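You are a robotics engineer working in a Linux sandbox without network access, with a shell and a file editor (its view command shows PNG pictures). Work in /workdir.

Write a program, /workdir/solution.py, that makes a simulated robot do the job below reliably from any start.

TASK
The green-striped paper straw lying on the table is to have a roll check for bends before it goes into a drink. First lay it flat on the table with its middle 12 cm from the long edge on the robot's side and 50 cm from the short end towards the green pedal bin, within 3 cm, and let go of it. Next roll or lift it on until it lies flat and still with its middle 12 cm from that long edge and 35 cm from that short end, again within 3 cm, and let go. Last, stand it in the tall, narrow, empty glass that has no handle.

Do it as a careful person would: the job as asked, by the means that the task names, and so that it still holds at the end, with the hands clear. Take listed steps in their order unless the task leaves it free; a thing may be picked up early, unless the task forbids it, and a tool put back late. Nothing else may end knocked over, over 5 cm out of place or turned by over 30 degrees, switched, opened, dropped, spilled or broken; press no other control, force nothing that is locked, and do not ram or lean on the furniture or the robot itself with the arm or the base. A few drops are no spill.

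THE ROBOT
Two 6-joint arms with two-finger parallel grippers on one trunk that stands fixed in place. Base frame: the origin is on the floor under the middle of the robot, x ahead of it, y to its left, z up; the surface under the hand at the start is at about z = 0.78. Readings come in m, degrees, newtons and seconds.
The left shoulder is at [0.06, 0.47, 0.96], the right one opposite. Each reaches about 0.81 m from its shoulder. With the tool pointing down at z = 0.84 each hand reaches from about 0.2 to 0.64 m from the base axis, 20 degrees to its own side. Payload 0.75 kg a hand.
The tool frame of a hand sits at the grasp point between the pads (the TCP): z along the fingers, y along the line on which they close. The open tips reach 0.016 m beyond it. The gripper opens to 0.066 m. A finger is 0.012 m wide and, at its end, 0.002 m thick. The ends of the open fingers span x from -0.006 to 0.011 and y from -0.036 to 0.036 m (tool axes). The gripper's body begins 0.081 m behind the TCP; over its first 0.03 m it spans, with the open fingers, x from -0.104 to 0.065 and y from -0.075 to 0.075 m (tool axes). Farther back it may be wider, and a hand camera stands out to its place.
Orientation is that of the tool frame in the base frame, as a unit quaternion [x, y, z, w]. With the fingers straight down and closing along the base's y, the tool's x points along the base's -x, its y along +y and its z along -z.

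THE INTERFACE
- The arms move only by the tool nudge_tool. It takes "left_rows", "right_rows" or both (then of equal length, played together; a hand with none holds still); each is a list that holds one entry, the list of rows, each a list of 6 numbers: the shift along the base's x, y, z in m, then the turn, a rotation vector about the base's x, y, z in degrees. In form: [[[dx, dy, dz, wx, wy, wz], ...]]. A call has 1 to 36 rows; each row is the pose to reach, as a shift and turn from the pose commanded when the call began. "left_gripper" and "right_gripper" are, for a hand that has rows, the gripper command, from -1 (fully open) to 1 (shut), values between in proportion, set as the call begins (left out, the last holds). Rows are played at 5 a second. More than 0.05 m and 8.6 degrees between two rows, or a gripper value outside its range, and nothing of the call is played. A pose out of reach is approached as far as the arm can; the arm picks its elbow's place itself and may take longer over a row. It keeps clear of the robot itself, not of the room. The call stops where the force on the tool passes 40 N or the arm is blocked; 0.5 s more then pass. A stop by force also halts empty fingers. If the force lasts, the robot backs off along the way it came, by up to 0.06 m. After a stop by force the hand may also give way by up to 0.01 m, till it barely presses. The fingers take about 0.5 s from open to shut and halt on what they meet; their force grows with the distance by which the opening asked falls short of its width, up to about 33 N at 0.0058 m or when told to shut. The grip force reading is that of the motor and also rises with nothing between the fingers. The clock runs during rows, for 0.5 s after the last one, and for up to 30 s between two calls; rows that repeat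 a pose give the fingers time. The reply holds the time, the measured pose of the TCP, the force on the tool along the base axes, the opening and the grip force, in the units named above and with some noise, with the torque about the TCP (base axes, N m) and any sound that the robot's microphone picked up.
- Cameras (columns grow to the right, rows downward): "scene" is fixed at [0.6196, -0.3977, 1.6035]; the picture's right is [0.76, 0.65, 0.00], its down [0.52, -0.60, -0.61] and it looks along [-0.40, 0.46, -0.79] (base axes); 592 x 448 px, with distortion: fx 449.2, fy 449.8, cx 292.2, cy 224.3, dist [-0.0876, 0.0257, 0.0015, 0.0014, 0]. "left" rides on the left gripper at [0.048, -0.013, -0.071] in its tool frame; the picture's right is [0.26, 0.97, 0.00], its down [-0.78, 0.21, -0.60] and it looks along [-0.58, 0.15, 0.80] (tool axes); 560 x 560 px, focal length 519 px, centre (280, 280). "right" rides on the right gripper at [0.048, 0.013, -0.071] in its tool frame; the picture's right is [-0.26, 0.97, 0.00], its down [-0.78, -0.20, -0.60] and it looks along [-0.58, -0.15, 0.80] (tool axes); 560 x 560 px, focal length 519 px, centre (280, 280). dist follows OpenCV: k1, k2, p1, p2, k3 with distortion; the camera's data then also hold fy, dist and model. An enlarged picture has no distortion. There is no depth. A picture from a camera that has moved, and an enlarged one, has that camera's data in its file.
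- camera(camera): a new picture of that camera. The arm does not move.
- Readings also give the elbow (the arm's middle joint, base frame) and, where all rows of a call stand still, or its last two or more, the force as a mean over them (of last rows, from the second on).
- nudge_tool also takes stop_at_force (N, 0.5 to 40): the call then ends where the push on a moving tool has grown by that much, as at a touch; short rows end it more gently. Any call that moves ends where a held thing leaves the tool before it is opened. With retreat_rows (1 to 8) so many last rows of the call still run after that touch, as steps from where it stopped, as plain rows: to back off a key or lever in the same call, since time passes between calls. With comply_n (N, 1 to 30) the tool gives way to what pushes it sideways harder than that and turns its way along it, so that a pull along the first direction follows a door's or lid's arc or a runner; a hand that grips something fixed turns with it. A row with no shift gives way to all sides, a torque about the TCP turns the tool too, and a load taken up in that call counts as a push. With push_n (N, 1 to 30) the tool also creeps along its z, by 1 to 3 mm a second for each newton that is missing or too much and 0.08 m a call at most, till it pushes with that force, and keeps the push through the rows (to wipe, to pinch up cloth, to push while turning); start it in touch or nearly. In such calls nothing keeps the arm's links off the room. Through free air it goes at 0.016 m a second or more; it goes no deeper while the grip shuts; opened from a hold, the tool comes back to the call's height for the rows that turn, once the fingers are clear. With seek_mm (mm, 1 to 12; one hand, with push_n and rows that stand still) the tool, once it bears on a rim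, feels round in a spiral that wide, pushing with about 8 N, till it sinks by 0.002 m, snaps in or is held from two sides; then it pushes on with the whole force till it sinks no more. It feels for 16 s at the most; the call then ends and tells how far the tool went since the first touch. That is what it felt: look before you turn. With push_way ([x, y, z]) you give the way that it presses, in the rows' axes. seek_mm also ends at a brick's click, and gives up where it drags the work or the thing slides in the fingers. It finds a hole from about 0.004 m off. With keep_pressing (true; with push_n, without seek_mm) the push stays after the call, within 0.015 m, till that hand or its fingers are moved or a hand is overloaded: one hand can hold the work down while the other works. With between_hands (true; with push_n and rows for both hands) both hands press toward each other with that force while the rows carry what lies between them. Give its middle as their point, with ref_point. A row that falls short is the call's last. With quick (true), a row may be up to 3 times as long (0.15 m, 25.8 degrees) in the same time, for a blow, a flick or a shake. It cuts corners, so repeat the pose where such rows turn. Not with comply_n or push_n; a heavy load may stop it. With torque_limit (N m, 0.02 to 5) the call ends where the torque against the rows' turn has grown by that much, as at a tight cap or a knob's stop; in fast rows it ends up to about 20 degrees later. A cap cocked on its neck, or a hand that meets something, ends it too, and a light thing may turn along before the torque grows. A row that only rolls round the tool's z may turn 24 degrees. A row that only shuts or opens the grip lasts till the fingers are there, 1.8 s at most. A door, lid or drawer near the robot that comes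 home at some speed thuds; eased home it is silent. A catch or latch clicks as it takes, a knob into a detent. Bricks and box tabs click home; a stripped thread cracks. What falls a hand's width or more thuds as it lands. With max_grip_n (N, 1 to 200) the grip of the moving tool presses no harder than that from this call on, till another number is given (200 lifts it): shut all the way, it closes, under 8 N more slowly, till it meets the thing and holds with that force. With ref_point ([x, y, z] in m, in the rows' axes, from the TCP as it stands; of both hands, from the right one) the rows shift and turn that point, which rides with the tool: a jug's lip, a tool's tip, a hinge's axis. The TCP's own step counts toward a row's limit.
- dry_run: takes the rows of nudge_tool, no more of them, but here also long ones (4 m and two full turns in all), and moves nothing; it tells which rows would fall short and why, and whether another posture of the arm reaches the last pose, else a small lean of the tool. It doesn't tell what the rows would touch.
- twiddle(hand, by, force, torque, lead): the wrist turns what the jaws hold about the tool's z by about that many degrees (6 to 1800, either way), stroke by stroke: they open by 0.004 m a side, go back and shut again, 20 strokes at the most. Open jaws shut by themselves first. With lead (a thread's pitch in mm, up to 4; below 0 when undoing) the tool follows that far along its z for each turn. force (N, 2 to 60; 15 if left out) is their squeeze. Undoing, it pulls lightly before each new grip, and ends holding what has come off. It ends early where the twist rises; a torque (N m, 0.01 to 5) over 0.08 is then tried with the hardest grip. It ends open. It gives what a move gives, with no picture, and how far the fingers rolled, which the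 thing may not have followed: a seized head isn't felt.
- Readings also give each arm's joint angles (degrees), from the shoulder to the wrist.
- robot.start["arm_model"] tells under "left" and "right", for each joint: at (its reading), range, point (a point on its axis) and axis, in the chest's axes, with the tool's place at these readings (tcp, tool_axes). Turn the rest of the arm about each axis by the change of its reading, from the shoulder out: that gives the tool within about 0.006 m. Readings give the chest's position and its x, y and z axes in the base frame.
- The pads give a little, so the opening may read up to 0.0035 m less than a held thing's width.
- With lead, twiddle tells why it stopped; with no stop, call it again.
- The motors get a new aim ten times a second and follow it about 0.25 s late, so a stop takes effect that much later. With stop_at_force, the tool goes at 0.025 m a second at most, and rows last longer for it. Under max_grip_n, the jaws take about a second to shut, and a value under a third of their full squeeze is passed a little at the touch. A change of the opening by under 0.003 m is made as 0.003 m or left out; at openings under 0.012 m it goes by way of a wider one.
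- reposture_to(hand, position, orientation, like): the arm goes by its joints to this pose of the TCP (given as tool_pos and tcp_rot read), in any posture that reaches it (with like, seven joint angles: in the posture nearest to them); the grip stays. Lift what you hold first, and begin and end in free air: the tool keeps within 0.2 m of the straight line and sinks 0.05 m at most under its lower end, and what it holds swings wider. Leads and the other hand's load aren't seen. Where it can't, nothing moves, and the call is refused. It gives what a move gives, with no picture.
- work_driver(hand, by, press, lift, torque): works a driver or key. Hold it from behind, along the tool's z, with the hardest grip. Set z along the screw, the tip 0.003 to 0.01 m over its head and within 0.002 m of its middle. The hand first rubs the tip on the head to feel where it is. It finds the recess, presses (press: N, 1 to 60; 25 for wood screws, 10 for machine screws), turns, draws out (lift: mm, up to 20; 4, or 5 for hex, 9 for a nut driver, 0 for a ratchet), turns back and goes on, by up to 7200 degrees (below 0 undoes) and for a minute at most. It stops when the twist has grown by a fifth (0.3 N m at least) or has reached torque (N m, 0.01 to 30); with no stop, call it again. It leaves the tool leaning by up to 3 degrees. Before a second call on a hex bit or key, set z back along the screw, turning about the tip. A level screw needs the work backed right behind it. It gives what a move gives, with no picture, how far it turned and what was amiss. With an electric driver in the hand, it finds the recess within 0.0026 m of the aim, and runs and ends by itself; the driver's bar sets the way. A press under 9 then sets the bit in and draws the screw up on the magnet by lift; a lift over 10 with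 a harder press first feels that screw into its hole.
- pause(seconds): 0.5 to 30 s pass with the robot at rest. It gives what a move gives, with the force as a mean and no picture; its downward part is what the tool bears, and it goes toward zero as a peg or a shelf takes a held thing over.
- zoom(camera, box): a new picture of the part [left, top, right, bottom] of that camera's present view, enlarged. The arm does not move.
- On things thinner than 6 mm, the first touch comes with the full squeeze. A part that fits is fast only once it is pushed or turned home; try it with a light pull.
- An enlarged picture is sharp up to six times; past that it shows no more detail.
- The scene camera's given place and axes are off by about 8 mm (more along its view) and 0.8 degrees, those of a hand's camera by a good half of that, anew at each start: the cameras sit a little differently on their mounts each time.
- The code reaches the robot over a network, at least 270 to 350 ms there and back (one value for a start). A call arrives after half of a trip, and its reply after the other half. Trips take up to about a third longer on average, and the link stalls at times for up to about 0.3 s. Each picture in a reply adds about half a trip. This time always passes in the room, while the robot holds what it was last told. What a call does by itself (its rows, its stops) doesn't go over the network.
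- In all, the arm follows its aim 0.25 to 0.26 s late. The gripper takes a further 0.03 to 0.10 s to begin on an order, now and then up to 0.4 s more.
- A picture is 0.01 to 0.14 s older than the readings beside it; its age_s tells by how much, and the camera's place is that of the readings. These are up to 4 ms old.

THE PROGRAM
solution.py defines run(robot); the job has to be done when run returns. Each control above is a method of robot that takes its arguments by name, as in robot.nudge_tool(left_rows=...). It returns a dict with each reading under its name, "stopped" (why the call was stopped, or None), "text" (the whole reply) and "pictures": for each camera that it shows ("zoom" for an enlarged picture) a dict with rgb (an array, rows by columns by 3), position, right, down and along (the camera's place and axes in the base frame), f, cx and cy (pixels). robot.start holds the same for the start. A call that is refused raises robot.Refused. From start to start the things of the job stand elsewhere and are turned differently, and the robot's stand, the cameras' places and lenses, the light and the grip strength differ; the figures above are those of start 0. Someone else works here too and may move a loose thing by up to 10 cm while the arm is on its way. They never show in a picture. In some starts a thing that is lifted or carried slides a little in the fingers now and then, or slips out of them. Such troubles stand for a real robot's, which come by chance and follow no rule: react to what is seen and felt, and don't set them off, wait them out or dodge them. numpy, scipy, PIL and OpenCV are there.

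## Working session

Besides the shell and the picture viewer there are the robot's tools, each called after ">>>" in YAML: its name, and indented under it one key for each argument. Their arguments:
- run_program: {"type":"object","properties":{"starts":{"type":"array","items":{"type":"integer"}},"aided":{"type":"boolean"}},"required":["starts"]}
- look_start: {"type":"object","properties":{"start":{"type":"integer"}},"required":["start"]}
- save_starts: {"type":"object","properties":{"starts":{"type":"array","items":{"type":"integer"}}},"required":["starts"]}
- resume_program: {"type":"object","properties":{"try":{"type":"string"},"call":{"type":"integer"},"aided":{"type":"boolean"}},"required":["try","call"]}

Start 0 reads:
t: 0.0
left_tool_pos: [0.3654, 0.2027, 1.0183]
left_tcp_rot: [0.001, 1.0, 0.004, -0.005]
left_contact_force: [-0.4, 0.7, -0.2]
left_torque: [-0.03, 0.0, 0.0]
left_gripper_width: 0.0659
left_grip_force: 0.1
left_joint angles: [41.2, 9.8, 0.0, 85.4, 0.0, 85.5, 41.0]
left_elbow: [0.1429, 0.398, 1.245]
right_tool_pos: [0.2697, -0.1062, 1.0612]
right_tcp_rot: [0.0, 1.0, -0.004, -0.003]
right_contact_force: [-0.1, -0.7, -0.5]
right_torque: [0.01, -0.06, 0.02]
right_gripper_width: 0.0659
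right_grip_force: 0.1
right_joint angles: [60.0, 12.5, 0.0, 73.5, 0.1, 94.7, 59.9]
right_elbow: [0.1209, -0.363, 1.24]
chest position: [0.0001, 0.0001, 0.9602]
chest axes: [[1.0, 0.0, 0.0], [0.0, 1.0, 0.0], [0.0, 0.0, 1.0]]
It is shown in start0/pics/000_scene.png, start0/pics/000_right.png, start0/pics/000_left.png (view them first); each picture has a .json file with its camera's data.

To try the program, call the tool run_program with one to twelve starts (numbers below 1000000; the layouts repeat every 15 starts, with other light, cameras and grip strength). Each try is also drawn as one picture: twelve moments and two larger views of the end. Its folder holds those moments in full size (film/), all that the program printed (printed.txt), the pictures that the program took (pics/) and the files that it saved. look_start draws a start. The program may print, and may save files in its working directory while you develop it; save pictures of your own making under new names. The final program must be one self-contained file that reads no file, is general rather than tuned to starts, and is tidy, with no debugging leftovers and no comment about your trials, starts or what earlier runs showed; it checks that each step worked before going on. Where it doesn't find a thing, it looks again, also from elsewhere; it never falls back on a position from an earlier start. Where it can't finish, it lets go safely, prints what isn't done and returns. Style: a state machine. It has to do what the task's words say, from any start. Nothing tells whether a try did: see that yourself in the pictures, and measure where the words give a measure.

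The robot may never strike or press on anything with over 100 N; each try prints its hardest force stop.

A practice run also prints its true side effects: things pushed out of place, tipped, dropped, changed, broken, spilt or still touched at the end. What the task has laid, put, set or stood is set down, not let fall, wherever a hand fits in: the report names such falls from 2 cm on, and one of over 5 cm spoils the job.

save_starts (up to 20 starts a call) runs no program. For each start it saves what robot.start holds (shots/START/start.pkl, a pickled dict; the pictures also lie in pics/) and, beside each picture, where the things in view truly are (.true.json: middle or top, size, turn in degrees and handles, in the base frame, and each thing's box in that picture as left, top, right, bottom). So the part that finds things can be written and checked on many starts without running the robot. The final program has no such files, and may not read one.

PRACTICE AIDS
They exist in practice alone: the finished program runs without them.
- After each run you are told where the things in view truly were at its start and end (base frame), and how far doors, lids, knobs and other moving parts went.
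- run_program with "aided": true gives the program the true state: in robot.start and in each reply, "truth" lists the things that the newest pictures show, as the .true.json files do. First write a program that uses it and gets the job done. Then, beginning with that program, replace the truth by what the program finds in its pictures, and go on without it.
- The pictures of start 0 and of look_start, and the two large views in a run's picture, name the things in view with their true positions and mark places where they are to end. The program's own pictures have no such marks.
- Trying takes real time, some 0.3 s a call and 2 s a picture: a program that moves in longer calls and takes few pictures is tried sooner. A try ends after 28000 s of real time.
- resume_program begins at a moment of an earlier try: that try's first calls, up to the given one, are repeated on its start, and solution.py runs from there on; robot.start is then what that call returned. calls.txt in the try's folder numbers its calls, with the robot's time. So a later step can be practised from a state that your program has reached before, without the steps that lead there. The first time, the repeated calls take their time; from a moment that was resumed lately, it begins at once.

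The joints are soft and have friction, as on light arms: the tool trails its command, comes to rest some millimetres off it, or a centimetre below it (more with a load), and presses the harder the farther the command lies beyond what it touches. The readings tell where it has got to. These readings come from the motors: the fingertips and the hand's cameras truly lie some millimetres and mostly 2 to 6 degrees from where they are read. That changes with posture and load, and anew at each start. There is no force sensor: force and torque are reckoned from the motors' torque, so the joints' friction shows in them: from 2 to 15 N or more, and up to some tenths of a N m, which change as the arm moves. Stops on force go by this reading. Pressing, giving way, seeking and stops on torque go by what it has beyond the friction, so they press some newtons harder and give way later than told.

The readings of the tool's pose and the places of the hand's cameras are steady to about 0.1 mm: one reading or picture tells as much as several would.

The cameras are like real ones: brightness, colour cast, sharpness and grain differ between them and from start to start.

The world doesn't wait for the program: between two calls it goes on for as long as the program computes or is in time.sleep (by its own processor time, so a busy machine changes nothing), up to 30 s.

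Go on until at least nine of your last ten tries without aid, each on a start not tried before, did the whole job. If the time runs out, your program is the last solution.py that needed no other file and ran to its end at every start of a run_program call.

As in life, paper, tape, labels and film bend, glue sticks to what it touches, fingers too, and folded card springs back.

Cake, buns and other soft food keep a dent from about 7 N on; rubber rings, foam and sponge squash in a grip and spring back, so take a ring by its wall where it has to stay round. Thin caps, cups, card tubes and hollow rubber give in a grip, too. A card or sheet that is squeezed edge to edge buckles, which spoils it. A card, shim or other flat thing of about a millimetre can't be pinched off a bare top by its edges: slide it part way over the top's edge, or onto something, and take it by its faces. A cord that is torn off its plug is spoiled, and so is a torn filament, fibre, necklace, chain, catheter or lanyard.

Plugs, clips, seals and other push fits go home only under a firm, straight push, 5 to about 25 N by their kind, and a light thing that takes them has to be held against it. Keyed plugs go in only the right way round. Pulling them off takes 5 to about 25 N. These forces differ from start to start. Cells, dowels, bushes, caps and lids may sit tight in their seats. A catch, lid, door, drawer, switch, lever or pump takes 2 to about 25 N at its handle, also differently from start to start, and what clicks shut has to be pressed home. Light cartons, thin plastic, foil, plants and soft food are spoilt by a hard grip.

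```bash
cd /workdir; ls -laR . | head -50; cat start0/pics/*.json; nproc; python3 -V
```

```text
.:
total 16
drwxr-xr-x  4 agent agent 4096 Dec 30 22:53 .
drwxr-xr-x 22 root  root  4096 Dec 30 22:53 ..
drwxr-xr-x  2 agent agent 4096 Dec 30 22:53 pics
drwxr-xr-x  3 agent agent 4096 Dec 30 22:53 start0

./pics:
total 8
drwxr-xr-x 2 agent agent 4096 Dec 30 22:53 .
drwxr-xr-x 4 agent agent 4096 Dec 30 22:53 ..

./start0:
total 12
drwxr-xr-x 3 agent agent 4096 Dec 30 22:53 .
drwxr-xr-x 4 agent agent 4096 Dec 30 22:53 ..
drwxr-xr-x 2 agent agent 4096 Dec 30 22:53 pics

./start0/pics:
total 1196
drwxr-xr-x 2 agent agent   4096 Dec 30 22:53 .
drwxr-xr-x 3 agent agent   4096 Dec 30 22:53 ..
-rw-r--r-- 1 agent agent    198 Jan  1  1970 000_left.json
-rw-r--r-- 1 agent agent 398779 Jan  1  1970 000_left.png
-rw-r--r-- 1 agent agent    200 Jan  1  1970 000_right.json
-rw-r--r-- 1 agent agent 413541 Jan  1  1970 000_right.png
-rw-r--r-- 1 agent agent    274 Jan  1  1970 000_scene.json
-rw-r--r-- 1 agent agent 388968 Jan  1  1970 000_scene.png
{"position": [0.3178, 0.1884, 1.0903], "right": [-0.2547, 0.9669, 0.0113], "down": [0.7819, 0.1991, 0.5907], "along": [0.5689, 0.1593, -0.8068], "f": 518.6, "cx": 280.0, "cy": 280.0, "age_s": 0.046}{"position": [0.2216, -0.0931, 1.1336], "right": [0.2543, 0.967, -0.0108], "down": [0.7797, -0.1984, 0.5939], "along": [0.5722, -0.1594, -0.8045], "f": 518.6, "cx": 280.0, "cy": 280.0, "age_s": 0.042}{"position": [0.6196, -0.3977, 1.6035], "right": [0.756, 0.6545, 0.0], "down": [0.5188, -0.5993, -0.6097], "along": [-0.3991, 0.4609, -0.7926], "f": 449.2, "cx": 292.2, "cy": 224.3, "fy": 449.8, "dist": [-0.0876, 0.0257, 0.0015, 0.0014, 0], "model": "radial", "age_s": 0.06}2
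Python 3.13.15
```

View /workdir/start0/pics/000_scene.png

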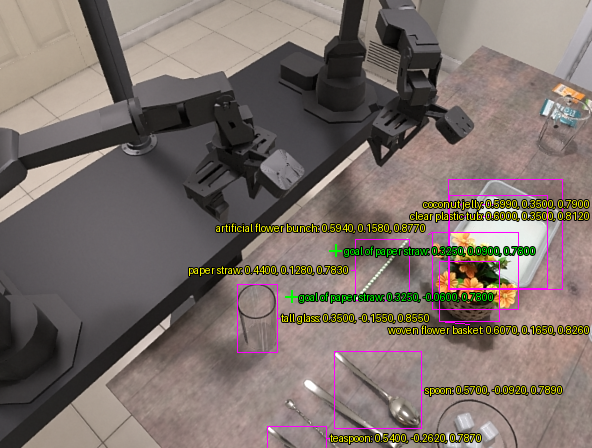

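View /workdir/start0/pics/000_left.png

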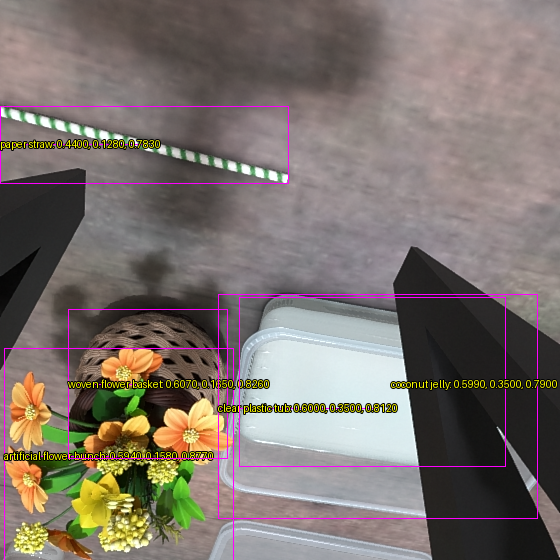

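View /workdir/start0/pics/000_right.png

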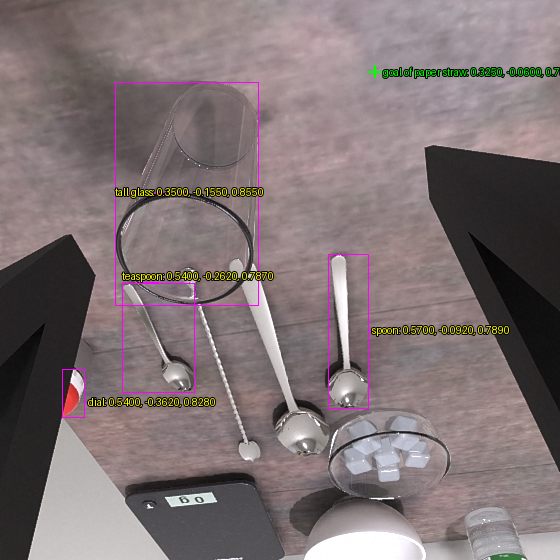

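>>> save_starts:
  starts: [0,1,2,3,4,5,6,7,8,9,10,11,12,13,14]

```text
shots/0: start.pkl, pics/000_scene.true.json, pics/000_right.true.json, pics/000_left.true.json
shots/1: start.pkl, pics/000_scene.true.json, pics/000_right.true.json, pics/000_left.true.json
shots/2: start.pkl, pics/000_scene.true.json, pics/000_right.true.json, pics/000_left.true.json
shots/3: start.pkl, pics/000_scene.true.json, pics/000_right.true.json, pics/000_left.true.json
shots/4: start.pkl, pics/000_scene.true.json, pics/000_right.true.json, pics/000_left.true.json
shots/5: start.pkl, pics/000_scene.true.json, pics/000_right.true.json, pics/000_left.true.json
shots/6: start.pkl, pics/000_scene.true.json, pics/000_right.true.json, pics/000_left.true.json
shots/7: start.pkl, pics/000_scene.true.json, pics/000_right.true.json, pics/000_left.true.json
shots/8: start.pkl, pics/000_scene.true.json, pics/000_right.true.json, pics/000_left.true.json
shots/9: start.pkl, pics/000_scene.true.json, pics/000_right.true.json, pics/000_left.true.json
shots/10: start.pkl, pics/000_scene.true.json, pics/000_right.true.json, pics/000_left.true.json
shots/11: start.pkl, pics/000_scene.true.json, pics/000_right.true.json, pics/000_left.true.json
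shots/12: start.pkl, pics/000_scene.true.json, pics/000_right.true.json, pics/000_left.true.json
shots/13: start.pkl, pics/000_scene.true.json, pics/000_right.true.json, pics/000_left.true.json
shots/14: start.pkl, pics/000_scene.true.json, pics/000_right.true.json, pics/000_left.true.json
```

>>> look_start:
  start: 1

```text
t: 0.0
left_tool_pos: [0.2701, 0.1071, 1.0792]
left_tcp_rot: [0.001, 1.0, 0.005, -0.002]
left_contact_force: [0.5, 0.0, -0.2]
left_torque: [-0.08, -0.05, -0.03]
left_gripper_width: 0.0661
left_grip_force: 0.1
left_joint angles: [59.9, 12.8, 0.0, 69.6, 0.0, 98.3, 59.8]
left_elbow: [0.1218, 0.3619, 1.2391]
right_tool_pos: [0.2756, -0.0895, 1.0528]
right_tcp_rot: [0.0, 1.0, -0.004, -0.003]
right_contact_force: [-0.6, 0.2, -0.2]
right_torque: [-0.03, 0.06, -0.02]
right_gripper_width: 0.0661
right_grip_force: 0.1
right_joint angles: [60.4, 16.1, 0.0, 69.9, 0.1, 94.6, 60.3]
right_elbow: [0.1289, -0.348, 1.2319]
chest position: [0.0001, 0.0, 0.96]
chest axes: [[1.0, -0.0002, 0.0], [0.0002, 1.0, 0.0], [0.0, 0.0, 1.0]]
pictures: runs/002_start1/pics/000_scene.png, runs/002_start1/pics/000_right.png, runs/002_start1/pics/000_left.png
```

```bash
cd /workdir; ls -R shots/0 runs; for c in scene left right; do cat shots/0/pics/000_$c.true.json; echo; done; python3 -c "
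import pickle
d=pickle.load(open('shots/0/start.pkl','rb'))
for k,v in d.items():
    if k=='pictures':
        for c,p in v.items(): print(c,{a:(b if a!='rgb' else b.shape) for a,b in p.items()})
    else: print(k,':',v)
"; pip list 2>/dev/null
```

```text
runs:
002_start1

runs/002_start1:
pics

runs/002_start1/pics:
000_left.json
000_left.png
000_right.json
000_right.png
000_scene.json
000_scene.png

shots/0:
pics
start.pkl

shots/0/pics:
000_left.json
000_left.png
000_left.true.json
000_right.json
000_right.png
000_right.true.json
000_scene.json
000_scene.png
000_scene.true.json
{"time_s": 0.0, "things": [{"name": "paper straw", "centre": [0.44, 0.128, 0.783], "size": [0.197, 0.006, 0.006], "yaw": -90.0, "tilt": 0, "foot_top_z": [0.78, 0.786], "box": [355, 239, 409, 300]}, {"name": "table front strip", "top": [0.325, 0.35, 0.78], "size": [1.12, 0.24], "yaw": -90.0}, {"name": "tall glass", "centre": [0.35, -0.155, 0.855], "size": [0.064, 0.062, 0.15], "yaw": -70.0, "tilt": 0, "foot_top_z": [0.78, 0.93], "box": [237, 284, 277, 352]}, {"name": "artificial flower bunch", "centre": [0.594, 0.158, 0.877], "size": [0.133, 0.173, 0.15], "yaw": -90.0, "tilt": 0, "foot_top_z": [0.802, 0.952], "box": [432, 232, 518, 309]}, {"name": "woven flower basket", "centre": [0.607, 0.165, 0.826], "size": [0.111, 0.111, 0.093], "yaw": -90.0, "tilt": 0, "foot_top_z": [0.78, 0.873], "box": [439, 261, 499, 321]}, {"name": "clear plastic tub", "centre": [0.6, 0.35, 0.812], "size": [0.251, 0.178, 0.064], "yaw": -88.0, "tilt": 0, "foot_top_z": [0.78, 0.844], "box": [448, 179, 562, 289]}, {"name": "coconut jelly", "centre": [0.599, 0.35, 0.79], "corners": [[0.674, 0.247, 0.797], [0.665, 0.459, 0.797], [0.526, 0.453, 0.797], [0.535, 0.241, 0.797]], "top_z": 0.797, "box": [449, 195, 547, 288]}, {"name":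 "spoon", "centre": [0.57, -0.092, 0.789], "size": [0.189, 0.039, 0.018], "yaw": -4.0, "tilt": 0, "foot_top_z": [0.78, 0.798], "handles": [[0.544, -0.09, 0.788]], "box": [334, 351, 421, 428]}, {"name": "teaspoon", "centre": [0.54, -0.262, 0.787], "size": [0.14, 0.029, 0.014], "yaw": 5.0, "tilt": 0, "foot_top_z": [0.78, 0.794], "handles": [[0.521, -0.264, 0.787]], "box": [267, 426, 326, 461]}, {"name": "dial", "centre": [0.54, -0.362, 0.828], "moves": "turns", "axis": [0.0, 0.0, -1.0], "pivot": [0.54, -0.362, 0.819], "now": 0.0, "shut_open": [0.0, 355.0]}]}
{"time_s": 0.0, "things": [{"name": "paper straw", "centre": [0.44, 0.128, 0.783], "size": [0.197, 0.006, 0.006], "yaw": -90.0, "tilt": 0, "foot_top_z": [0.78, 0.786], "box": [0, 106, 288, 183]}, {"name": "table front strip", "top": [0.325, 0.35, 0.78], "size": [1.12, 0.24], "yaw": -90.0}, {"name": "tall glass", "centre": [0.35, -0.155, 0.855], "size": [0.064, 0.062, 0.15], "yaw": -70.0, "tilt": 0, "foot_top_z": [0.78, 0.93]}, {"name": "artificial flower bunch", "centre": [0.594, 0.158, 0.877], "size": [0.133, 0.173, 0.15], "yaw": -90.0, "tilt": 0, "foot_top_z": [0.802, 0.952], "box": [4, 348, 233, 560]}, {"name": "woven flower basket", "centre": [0.607, 0.165, 0.826], "size": [0.111, 0.111, 0.093], "yaw": -90.0, "tilt": 0, "foot_top_z": [0.78, 0.873], "box": [68, 309, 227, 458]}, {"name": "clear plastic tub", "centre": [0.6, 0.35, 0.812], "size": [0.251, 0.178, 0.064], "yaw": -88.0, "tilt": 0, "foot_top_z": [0.78, 0.844], "box": [218, 294, 537, 518]}, {"name": "coconut jelly", "centre": [0.599, 0.35, 0.79], "corners": [[0.674, 0.247, 0.797], [0.665, 0.459, 0.797], [0.526, 0.453, 0.797], [0.535, 0.241, 0.797]], "top_z": 0.797, "box": [239, 297, 505, 466]}, {"name": "spoon", "centre": [0.57, -0.092, 0.789], "size": [0.189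, 0.039, 0.018], "yaw": -4.0, "tilt": 0, "foot_top_z": [0.78, 0.798], "handles": [[0.544, -0.09, 0.788]]}, {"name": "teaspoon", "centre": [0.54, -0.262, 0.787], "size": [0.14, 0.029, 0.014], "yaw": 5.0, "tilt": 0, "foot_top_z": [0.78, 0.794], "handles": [[0.521, -0.264, 0.787]]}, {"name": "dial", "centre": [0.54, -0.362, 0.828], "moves": "turns", "axis": [0.0, 0.0, -1.0], "pivot": [0.54, -0.362, 0.819], "now": 0.0, "shut_open": [0.0, 355.0]}]}
{"time_s": 0.0, "things": [{"name": "paper straw", "centre": [0.44, 0.128, 0.783], "size": [0.197, 0.006, 0.006], "yaw": -90.0, "tilt": 0, "foot_top_z": [0.78, 0.786]}, {"name": "table front strip", "top": [0.325, 0.35, 0.78], "size": [1.12, 0.24], "yaw": -90.0}, {"name": "tall glass", "centre": [0.35, -0.155, 0.855], "size": [0.064, 0.062, 0.15], "yaw": -70.0, "tilt": 0, "foot_top_z": [0.78, 0.93], "box": [115, 82, 258, 305]}, {"name": "artificial flower bunch", "centre": [0.594, 0.158, 0.877], "size": [0.133, 0.173, 0.15], "yaw": -90.0, "tilt": 0, "foot_top_z": [0.802, 0.952]}, {"name": "woven flower basket", "centre": [0.607, 0.165, 0.826], "size": [0.111, 0.111, 0.093], "yaw": -90.0, "tilt": 0, "foot_top_z": [0.78, 0.873]}, {"name": "clear plastic tub", "centre": [0.6, 0.35, 0.812], "size": [0.251, 0.178, 0.064], "yaw": -88.0, "tilt": 0, "foot_top_z": [0.78, 0.844]}, {"name": "coconut jelly", "centre": [0.599, 0.35, 0.79], "corners": [[0.674, 0.247, 0.797], [0.665, 0.459, 0.797], [0.526, 0.453, 0.797], [0.535, 0.241, 0.797]], "top_z": 0.797}, {"name": "spoon", "centre": [0.57, -0.092, 0.789], "size": [0.189, 0.039, 0.018], "yaw": -4.0, "tilt": 0, "foot_top_z": [0.78, 0.798], "handles": [[0.544, -0.09, 0.788]], "box": [328, 254, 368, 408]}, {"name": "teaspoon", "centre": [0.54, -0.262, 0.787], "size": [0.14, 0.029, 0.014], "yaw":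 5.0, "tilt": 0, "foot_top_z": [0.78, 0.794], "handles": [[0.521, -0.264, 0.787]], "box": [122, 283, 194, 392]}, {"name": "dial", "centre": [0.54, -0.362, 0.828], "moves": "turns", "axis": [0.0, 0.0, -1.0], "pivot": [0.54, -0.362, 0.819], "now": 0.0, "shut_open": [0.0, 355.0], "box": [62, 369, 84, 417]}]}
stopped : None
text : t: 0.0
left_tool_pos: [0.3654, 0.2027, 1.0183]
left_tcp_rot: [0.001, 1.0, 0.004, -0.005]
left_contact_force: [-0.4, 0.7, -0.2]
left_torque: [-0.03, 0.0, 0.0]
left_gripper_width: 0.0659
left_grip_force: 0.1
left_joint angles: [41.2, 9.8, 0.0, 85.4, 0.0, 85.5, 41.0]
left_elbow: [0.1429, 0.398, 1.245]
right_tool_pos: [0.2697, -0.1062, 1.0612]
right_tcp_rot: [0.0, 1.0, -0.004, -0.003]
right_contact_force: [-0.1, -0.7, -0.5]
right_torque: [0.01, -0.06, 0.02]
right_gripper_width: 0.0659
right_grip_force: 0.1
right_joint angles: [60.0, 12.5, 0.0, 73.5, 0.1, 94.7, 59.9]
right_elbow: [0.1209, -0.363, 1.24]
chest position: [0.0001, 0.0001, 0.9602]
chest axes: [[1.0, 0.0, 0.0], [0.0, 1.0, 0.0], [0.0, 0.0, 1.0]]
t : 0.0
left_tool_pos : [0.3654, 0.2027, 1.0183]
left_tcp_rot : [0.001, 1.0, 0.004, -0.005]
left_contact_force : [-0.4, 0.7, -0.2]
left_torque : [-0.03, 0.0, 0.0]
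left_gripper_width : 0.0659
left_grip_force : 0.1
left_joint angles : [41.2, 9.8, 0.0, 85.4, 0.0, 85.5, 41.0]
left_elbow : [0.1429, 0.398, 1.245]
right_tool_pos : [0.2697, -0.1062, 1.0612]
right_tcp_rot : [0.0, 1.0, -0.004, -0.003]
right_contact_force : [-0.1, -0.7, -0.5]
right_torque : [0.01, -0.06, 0.02]
right_gripper_width : 0.0659
right_grip_force : 0.1
right_joint angles : [60.0, 12.5, 0.0, 73.5, 0.1, 94.7, 59.9]
right_elbow : [0.1209, -0.363, 1.24]
chest position : [0.0001, 0.0001, 0.9602]
chest axes : [[1.0, 0.0, 0.0], [0.0, 1.0, 0.0], [0.0, 0.0, 1.0]]
scene {'position': array([ 0.6196, -0.3977,  1.6035]), 'right': array([0.756 , 0.6545, 0.    ]), 'down': array([ 0.5188, -0.5993, -0.6097]), 'along': array([-0.3991,  0.4609, -0.7926]), 'f': 449.2, 'cx': 292.2, 'cy': 224.3, 'fy': 449.8, 'dist': array([-0.0876,  0.0257,  0.0015,  0.0014,  0.    ]), 'model': 'radial', 'age_s': 0.06, 'rgb': (448, 592, 3)}
right {'position': array([ 0.2216, -0.0931,  1.1336]), 'right': array([ 0.2543,  0.967 , -0.0108]), 'down': array([ 0.7797, -0.1984,  0.5939]), 'along': array([ 0.5722, -0.1594, -0.8045]), 'f': 518.6, 'cx': 280.0, 'cy': 280.0, 'age_s': 0.042, 'rgb': (560, 560, 3)}
left {'position': array([0.3178, 0.1884, 1.0903]), 'right': array([-0.2547,  0.9669,  0.0113]), 'down': array([0.7819, 0.1991, 0.5907]), 'along': array([ 0.5689,  0.1593, -0.8068]), 'f': 518.6, 'cx': 280.0, 'cy': 280.0, 'age_s': 0.046, 'rgb': (560, 560, 3)}
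arm_model : {'left': {'at': [41.17, 9.83, 0.0, 85.42, 0.03, 85.55, 41.01], 'range': [[-175.0, 175.0], [-104.0, 70.0], [0.0, 0.0], [2.0, 178.0], [-175.0, 175.0], [-105.0, 126.0], [-175.0, 175.0]], 'point': [[0.06, 0.47, -0.048], [0.06, 0.47, 0.0], [0.06, 0.47, 0.0], [0.1427, 0.3977, 0.2854], [0.2927, 0.2666, 0.2671], [0.3676, 0.201, 0.258], [0.3665, 0.2019, 0.1532]], 'axis': [[0.0, 0.0, -1.0], [0.6583, 0.7528, 0.0], [0.0, 0.0, 0.0], [0.6583, 0.7528, 0.0], [-0.7496, 0.6555, 0.0915], [0.6582, 0.7528, -0.0006], [0.0109, -0.0087, 0.9999]], 'slides': [False, False, False, False, False, False, False], 'tcp': [0.3655, 0.2028, 0.0582], 'tool_axes': [[-0.9999, 0.0018, 0.0101], [0.0019, 1.0, 0.0087], [-0.0101, 0.0087, -0.9999]]}, 'right': {'at': [60.01, 12.49, 0.0, 73.51, 0.07, 94.66, 59.92], 'range': [[-175.0, 175.0], [-104.0, 70.0], [0.0, 0.0], [2.0, 178.0], [-175.0, 175.0], [-105.0, 126.0], [-175.0, 175.0]], 'point': [[0.06, -0.47, -0.0481], [0.06, -0.47, 0.0], [0.06, -0.47, 0.0], [0.1215, -0.3635, 0.28], [0.2212, -0.1907, 0.294], [0.2711, -0.1043, 0.3009], [0.2704, -0.1053, 0.1962]], 'axis': [[0.0, 0.0, 1.0], [-0.8661, 0.4999, 0.0], [0.0, 0.0, 0.0], [-0.8661, 0.4999, 0.0], [0.4987, 0.864, 0.0697], [-0.8661, 0.4998, 0.0012], [-0.0069, -0.0095, -0.9999]], 'slides': [False, False, False, False, False, False, False], 'tcp': [0.2698, -0.1062, 0.1012], 'tool_axes': [[-1.0, -0.0008, 0.0061], [-0.0009, 1.0, -0.0094], [-0.0061, -0.0094, -0.9999]]}}
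```

View /workdir/runs/002_start1/pics/000_scene.png

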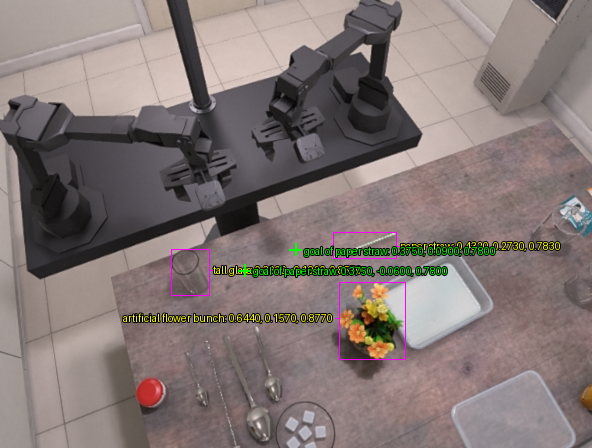

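```bash
cd /workdir; python3 -c "
import json,pickle,numpy as np
from PIL import Image
for s in range(15):
    T={}
    for c in ['scene','left','right']:
        for t in json.load(open(f'shots/{s}/pics/000_{c}.true.json'))['things']: T.setdefault(t['name'],t)
    d=pickle.load(open(f'shots/{s}/start.pkl','rb'))
    st=T['paper straw'];g=T['tall glass'];tb=T['table front strip']
    print(s,'straw',st['centre'],st['yaw'],st['size'],'glass',g['centre'],g['size'],'table',tb['top'],tb['size'],tb['yaw'])
    print('    cam',d['pictures']['scene']['position'],d['pictures']['scene']['f'],d['pictures']['scene']['rgb'].shape,d['pictures']['left']['f'],d['left_tool_pos'],d['right_tool_pos'],[n for n in T])
ims=[Image.open(f'shots/{s}/pics/000_scene.png') for s in range(15)]
for k in range(3):
    M=Image.new('RGB',(592*3,448*2))
    for i,im in enumerate(ims[k*6:k*6+6]): M.paste(im,(592*(i%3),448*(i//3)))
    M.save(f'/tmp/m{k}.png')
"
```

```text
0 straw [0.44, 0.128, 0.783] -90.0 [0.197, 0.006, 0.006] glass [0.35, -0.155, 0.855] [0.064, 0.062, 0.15] table [0.325, 0.35, 0.78] [1.12, 0.24] -90.0
    cam [ 0.6196 -0.3977  1.6035] 449.2 (448, 592, 3) 518.6 [0.3654, 0.2027, 1.0183] [0.2697, -0.1062, 1.0612] ['paper straw', 'table front strip', 'tall glass', 'artificial flower bunch', 'woven flower basket', 'clear plastic tub', 'coconut jelly', 'spoon', 'teaspoon', 'dial']
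1 straw [0.432, 0.273, 0.783] -90.0 [0.197, 0.006, 0.006] glass [0.36, -0.192, 0.855] [0.064, 0.062, 0.15] table [0.375, 0.35, 0.78] [1.12, 0.24] -90.0
    cam [ 0.7876 -0.0996  1.7882] 401.6 (448, 592, 3) 518.6 [0.2701, 0.1071, 1.0792] [0.2756, -0.0895, 1.0528] ['paper straw', 'table front strip', 'tall glass', 'artificial flower bunch']Traceback (most recent call last):
  File "<string>", line 9, in <module>
    st=T['paper straw'];g=T['tall glass'];tb=T['table front strip']
                                             ~^^^^^^^^^^^^^^^^^^^^^
KeyError: 'table front strip'
```

View /tmp/m0.png

```text
The path /tmp/m0.png does not exist. Please provide a valid path.
```

View /tmp/m1.png

```text
The path /tmp/m1.png does not exist. Please provide a valid path.
```

View /tmp/m2.png

```text
The path /tmp/m2.png does not exist. Please provide a valid path.
```

```bash
cd /workdir; python3 -c "
import json,pickle,numpy as np
from PIL import Image
for s in range(15):
    T={}
    for c in ['scene','left','right']:
        for t in json.load(open(f'shots/{s}/pics/000_{c}.true.json'))['things']: T.setdefault(t['name'],t)
    d=pickle.load(open(f'shots/{s}/start.pkl','rb'))
    st=T.get('paper straw',{});g=T.get('tall glass',{});tb=T.get('table front strip',{})
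    print(s,'straw',st.get('centre'),st.get('yaw'),st.get('size'),'glass',g.get('centre'),g.get('size'),'table',tb.get('top'),tb.get('size'),tb.get('yaw'))
    print('    cam',d['pictures']['scene']['position'],d['pictures']['scene']['f'],d['pictures']['scene']['rgb'].shape,d['pictures']['left']['f'],d['left_tool_pos'],d['right_tool_pos'],[n for n in T])
ims=[Image.open(f'shots/{s}/pics/000_scene.png') for s in range(15)]
for k in range(3):
    M=Image.new('RGB',(592*3,448*2))
    for i,im in enumerate(ims[k*6:k*6+6]): M.paste(im,(592*(i%3),448*(i//3)))
    M.save(f'/tmp/m{k}.png')
"
```

```text
0 straw [0.44, 0.128, 0.783] -90.0 [0.197, 0.006, 0.006] glass [0.35, -0.155, 0.855] [0.064, 0.062, 0.15] table [0.325, 0.35, 0.78] [1.12, 0.24] -90.0
    cam [ 0.6196 -0.3977  1.6035] 449.2 (448, 592, 3) 518.6 [0.3654, 0.2027, 1.0183] [0.2697, -0.1062, 1.0612] ['paper straw', 'table front strip', 'tall glass', 'artificial flower bunch', 'woven flower basket', 'clear plastic tub', 'coconut jelly', 'spoon', 'teaspoon', 'dial']
1 straw [0.432, 0.273, 0.783] -90.0 [0.197, 0.006, 0.006] glass [0.36, -0.192, 0.855] [0.064, 0.062, 0.15] table [0.375, 0.35, 0.78] [1.12, 0.24] -90.0
    cam [ 0.7876 -0.0996  1.7882] 401.6 (448, 592, 3) 518.6 [0.2701, 0.1071, 1.0792] [0.2756, -0.0895, 1.0528] ['paper straw', 'table front strip', 'tall glass', 'artificial flower bunch']
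2 straw [0.373, 0.083, 0.783] -90.0 [0.197, 0.006, 0.006] glass [0.393, -0.282, 0.855] [0.064, 0.062, 0.15] table None None None
    cam [ 0.7127 -0.5705  1.9983] 551.9 (448, 592, 3) 518.6 [0.3534, 0.0197, 0.9778] [0.3532, -0.2238, 1.0725] ['paper straw', 'tall glass', 'artificial flower bunch', 'woven flower basket', 'clear plastic tub', 'spoon', 'coconut jelly', 'teaspoon', 'dial', 'serving spoon', 'bar spoon']
3 straw [0.451, 0.21, 0.783] -90.0 [0.197, 0.006, 0.006] glass [0.453, -0.167, 0.855] [0.064, 0.062, 0.15] table [0.375, 0.35, 0.78] [1.12, 0.24] -90.0
    cam [ 0.8425 -0.3045  1.5853] 486.9 (448, 592, 3) 518.6 [0.3924, 0.2338, 1.0362] [0.3407, -0.0957, 1.0104] ['paper straw', 'table front strip', 'tall glass', 'artificial flower bunch', 'woven flower basket', 'clear plastic tub', 'coconut jelly', 'teaspoon', 'spoon', 'dial', 'kitchen timer', 'serving spoon', 'bar spoon']
4 straw [0.298, 0.106, 0.783] -90.0 [0.197, 0.006, 0.006] glass [0.372, -0.247, 0.855] [0.064, 0.062, 0.15] table None None None
    cam [ 0.6338 -0.281   1.7456] 456.6 (448, 592, 3) 518.6 [0.3378, 0.1059, 1.0288] [0.3037, -0.1824, 1.1089] ['paper straw', 'tall glass', 'artificial flower bunch', 'woven flower basket', 'clear plastic tub', 'coconut jelly', 'teaspoon', 'dial', 'spoon']
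5 straw [0.438, 0.217, 0.783] -90.0 [0.197, 0.006, 0.006] glass None [0.041, 0.041] table [0.425, 0.35, 0.78] [1.12, 0.24] -90.0
    cam [ 0.9049 -0.2449  1.6321] 497.3 (448, 592, 3) 518.6 [0.3784, 0.1783, 1.0022] [0.2797, -0.0771, 1.0628] ['paper straw', 'table front strip', 'tall glass', 'artificial flower bunch', 'woven flower basket', 'clear plastic tub', 'coconut jelly']
6 straw [0.516, 0.046, 0.783] -90.0 [0.197, 0.006, 0.006] glass [0.417, -0.204, 0.855] [0.064, 0.062, 0.15] table [0.425, 0.3, 0.78] [1.12, 0.24] -90.0
    cam [ 0.7294 -0.4061  1.6389] 442.7 (448, 592, 3) 518.6 [0.2846, 0.0562, 1.0564] [0.384, -0.2782, 1.0737] ['paper straw', 'table front strip', 'tall glass', 'dial', 'kitchen timer', 'teaspoon', 'artificial flower bunch']
7 straw [0.414, 0.243, 0.783] -90.0 [0.197, 0.006, 0.006] glass [0.406, -0.189, 0.855] [0.064, 0.062, 0.15] table [0.375, 0.35, 0.78] [1.12, 0.24] -90.0
    cam [ 0.6303 -0.295   1.7182] 428.7 (448, 592, 3) 518.6 [0.3553, 0.2207, 1.0289] [0.2717, -0.1018, 1.0801] ['paper straw', 'table front strip', 'tall glass', 'artificial flower bunch', 'woven flower basket', 'clear plastic tub', 'coconut jelly']
8 straw [0.405, 0.245, 0.783] -90.0 [0.197, 0.006, 0.006] glass [0.308, -0.174, 0.855] [0.064, 0.062, 0.15] table [0.325, 0.3, 0.78] [1.12, 0.24] -90.0
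    cam [-0.0465 -0.4392  1.6451] 551.9 (448, 592, 3) 518.6 [0.2616, 0.1249, 1.071] [0.3229, -0.1452, 1.0158] ['paper straw', 'table front strip', 'tall glass', 'teaspoon', 'dial', 'spoon', 'kitchen timer', 'artificial flower bunch', 'bar spoon', 'serving spoon', 'woven flower basket']
9 straw [0.42, 0.108, 0.783] -90.0 [0.197, 0.006, 0.006] glass [0.456, -0.153, 0.855] [0.064, 0.062, 0.15] table [0.375, 0.3, 0.78] [1.12, 0.24] -90.0
    cam [ 0.729  -0.4492  1.5649] 471.8 (448, 592, 3) 518.6 [0.3416, 0.0931, 1.0011] [0.3229, -0.1453, 1.0198] ['paper straw', 'table front strip', 'tall glass', 'artificial flower bunch', 'woven flower basket', 'dial', 'teaspoon', 'kitchen timer', 'spoon', 'clear plastic tub', 'coconut jelly', 'bar spoon', 'serving spoon']
10 straw [0.492, 0.026, 0.783] -90.0 [0.197, 0.006, 0.006] glass [0.454, -0.15, 0.855] [0.064, 0.062, 0.15] table [0.375, 0.3, 0.78] [1.12, 0.24] -90.0
    cam [ 0.832  -0.2208  1.7061] 481.1 (448, 592, 3) 518.6 [0.3331, 0.1216, 1.0295] [0.3038, -0.1824, 1.0878] ['paper straw', 'table front strip', 'tall glass', 'artificial flower bunch', 'woven flower basket', 'clear plastic tub', 'coconut jelly']
11 straw [0.316, 0.257, 0.783] -90.0 [0.197, 0.006, 0.006] glass [0.375, -0.215, 0.855] [0.064, 0.062, 0.15] table [0.375, 0.35, 0.78] [1.12, 0.24] -90.0
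    cam [ 0.6883 -0.373   1.6354] 464.9 (448, 592, 3) 518.6 [0.3138, 0.1655, 1.0932] [0.3264, -0.1373, 1.0058] ['paper straw', 'table front strip', 'tall glass', 'dial', 'teaspoon', 'kitchen timer', 'artificial flower bunch', 'spoon', 'bar spoon', 'serving spoon', 'woven flower basket']
12 straw [0.432, 0.132, 0.783] -90.0 [0.197, 0.006, 0.006] glass [0.456, -0.248, 0.855] [0.064, 0.062, 0.15] table [0.375, 0.3, 0.78] [1.12, 0.24] -90.0
    cam [ 0.874  -0.2194  1.6576] 459.2 (448, 592, 3) 518.6 [0.3409, 0.0961, 1.013] [0.3957, -0.26, 1.0064] ['paper straw', 'table front strip', 'tall glass', 'dial', 'kitchen timer', 'teaspoon', 'artificial flower bunch', 'woven flower basket', 'bar spoon', 'spoon', 'serving spoon', 'clear plastic tub', 'coconut jelly']
13 straw [0.498, 0.128, 0.783] -90.0 [0.197, 0.006, 0.006] glass None [0.041, 0.041] table [0.425, 0.3, 0.78] [1.12, 0.24] -90.0
    cam [ 0.9424 -0.3509  2.0519] 551.9 (448, 592, 3) 518.6 [0.3827, 0.1691, 0.98] [0.3214, -0.1483, 1.0331] ['paper straw', 'table front strip', 'tall glass', 'artificial flower bunch', 'woven flower basket', 'clear plastic tub', 'coconut jelly', 'dial', 'teaspoon', 'kitchen timer']
14 straw [0.485, 0.132, 0.783] -90.0 [0.197, 0.006, 0.006] glass None [0.041, 0.041] table [0.375, 0.3, 0.78] [1.12, 0.24] -90.0
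    cam [-0.5239 -0.5639  1.6899] 551.9 (448, 592, 3) 518.6 [0.327, 0.1356, 1.0247] [0.4141, -0.2439, 1.0062] ['paper straw', 'table front strip', 'tall glass', 'dial', 'kitchen timer', 'teaspoon', 'artificial flower bunch', 'bar spoon', 'spoon', 'serving spoon', 'woven flower basket', 'clear plastic tub', 'coconut jelly']
```

View /tmp/m0.png

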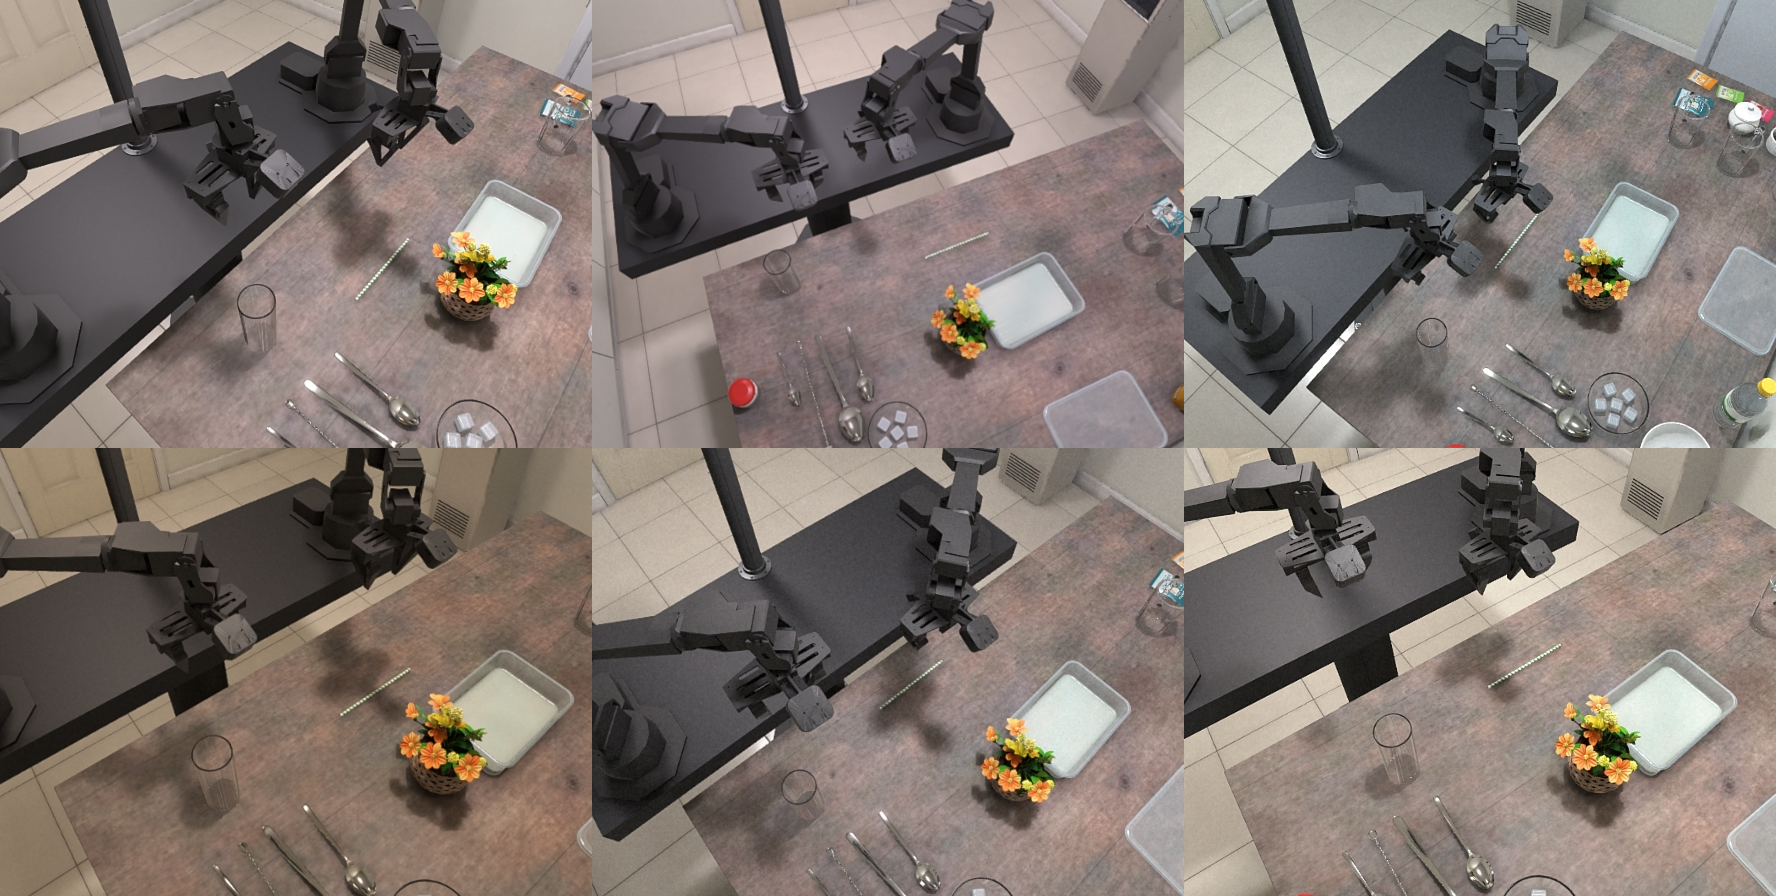

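View /tmp/m1.png

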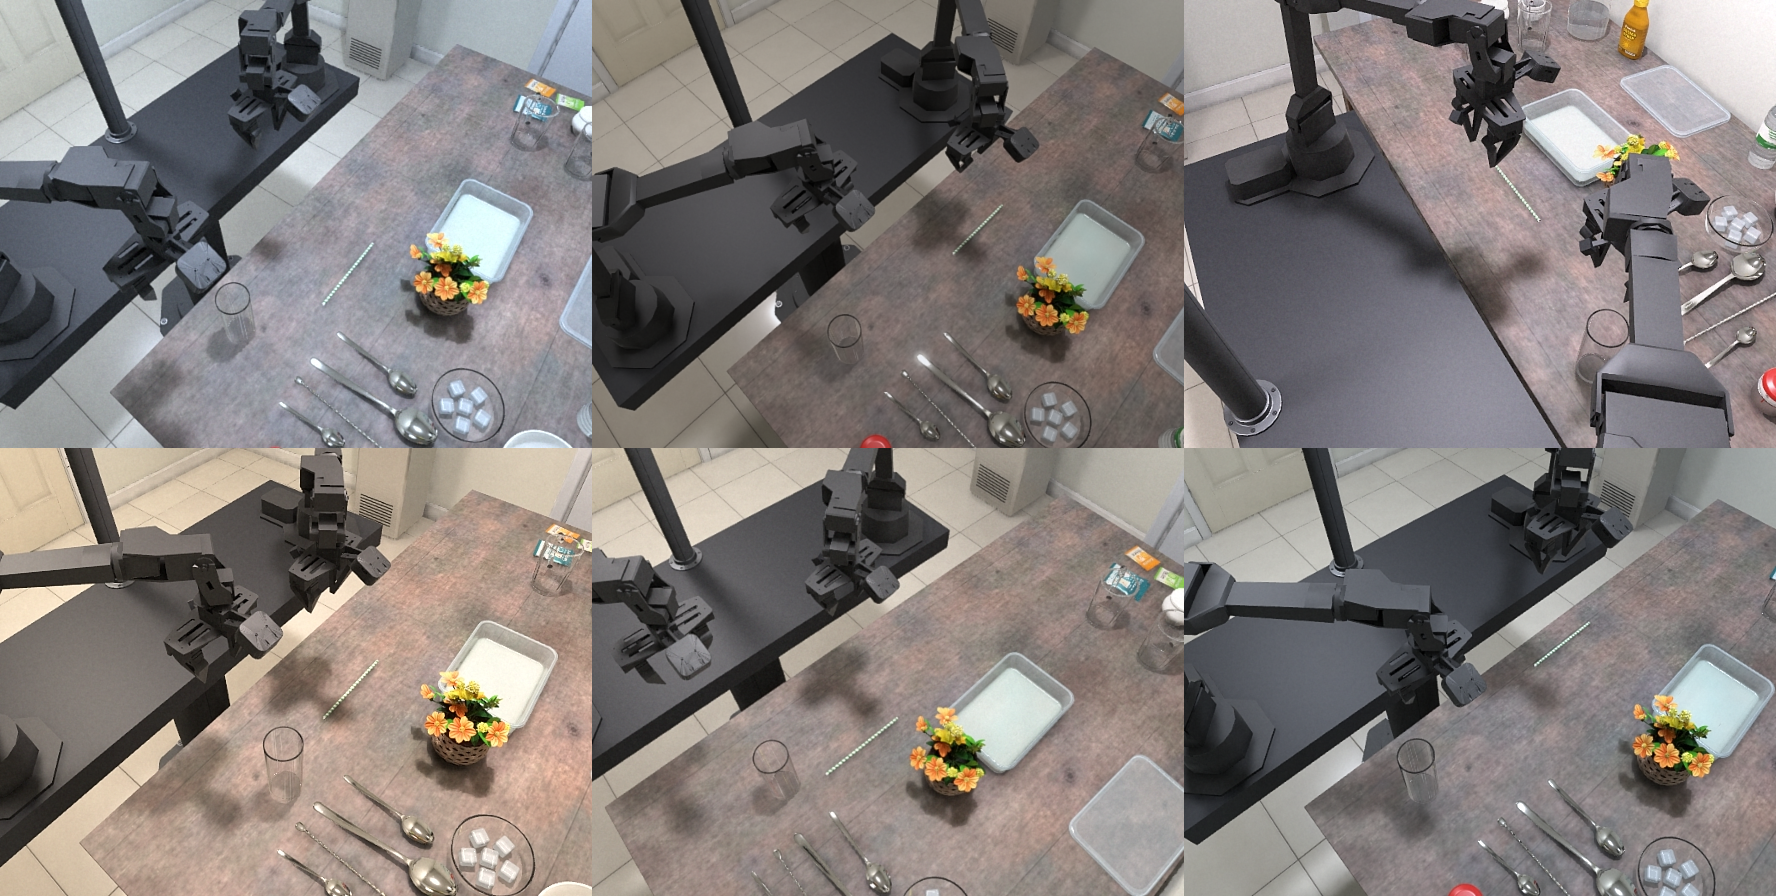

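View /tmp/m2.png

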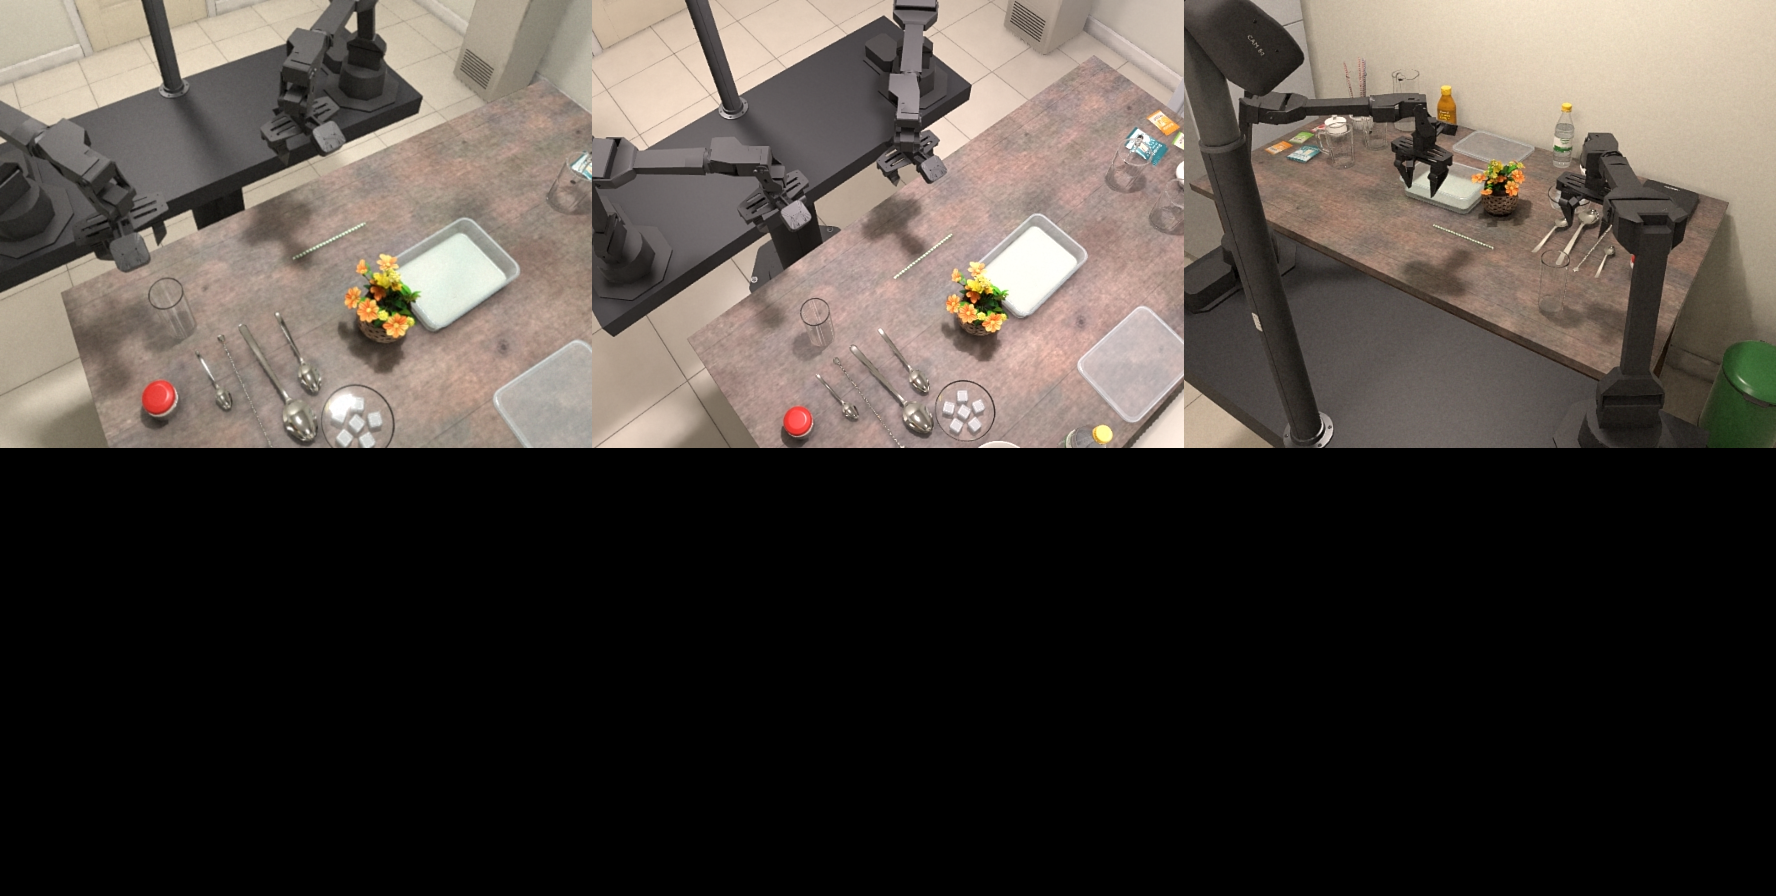

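>>> save_starts:
  starts: [15,16,17,18,19,20,21,22,23,24,25,26,27,28,29,30,31,32,33,34]

```text
shots/15: start.pkl, pics/000_scene.true.json, pics/000_right.true.json, pics/000_left.true.json
shots/16: start.pkl, pics/000_scene.true.json, pics/000_right.true.json, pics/000_left.true.json
shots/17: start.pkl, pics/000_scene.true.json, pics/000_right.true.json, pics/000_left.true.json
shots/18: start.pkl, pics/000_scene.true.json, pics/000_right.true.json, pics/000_left.true.json
shots/19: start.pkl, pics/000_scene.true.json, pics/000_right.true.json, pics/000_left.true.json
shots/20: start.pkl, pics/000_scene.true.json, pics/000_right.true.json, pics/000_left.true.json
shots/21: start.pkl, pics/000_scene.true.json, pics/000_right.true.json, pics/000_left.true.json
shots/22: start.pkl, pics/000_scene.true.json, pics/000_right.true.json, pics/000_left.true.json
shots/23: start.pkl, pics/000_scene.true.json, pics/000_right.true.json, pics/000_left.true.json
shots/24: start.pkl, pics/000_scene.true.json, pics/000_right.true.json, pics/000_left.true.json
shots/25: start.pkl, pics/000_scene.true.json, pics/000_right.true.json, pics/000_left.true.json
shots/26: start.pkl, pics/000_scene.true.json, pics/000_right.true.json, pics/000_left.true.json
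shots/27: start.pkl, pics/000_scene.true.json, pics/000_right.true.json, pics/000_left.true.json
shots/28: start.pkl, pics/000_scene.true.json, pics/000_right.true.json, pics/000_left.true.json
shots/29: start.pkl, pics/000_scene.true.json, pics/000_right.true.json, pics/000_left.true.json
shots/30: start.pkl, pics/000_scene.true.json, pics/000_right.true.json, pics/000_left.true.json
shots/31: start.pkl, pics/000_scene.true.json, pics/000_right.true.json, pics/000_left.true.json
shots/32: start.pkl, pics/000_scene.true.json, pics/000_right.true.json, pics/000_left.true.json
shots/33: start.pkl, pics/000_scene.true.json, pics/000_right.true.json, pics/000_left.true.json
shots/34: start.pkl, pics/000_scene.true.json, pics/000_right.true.json, pics/000_left.true.json
```

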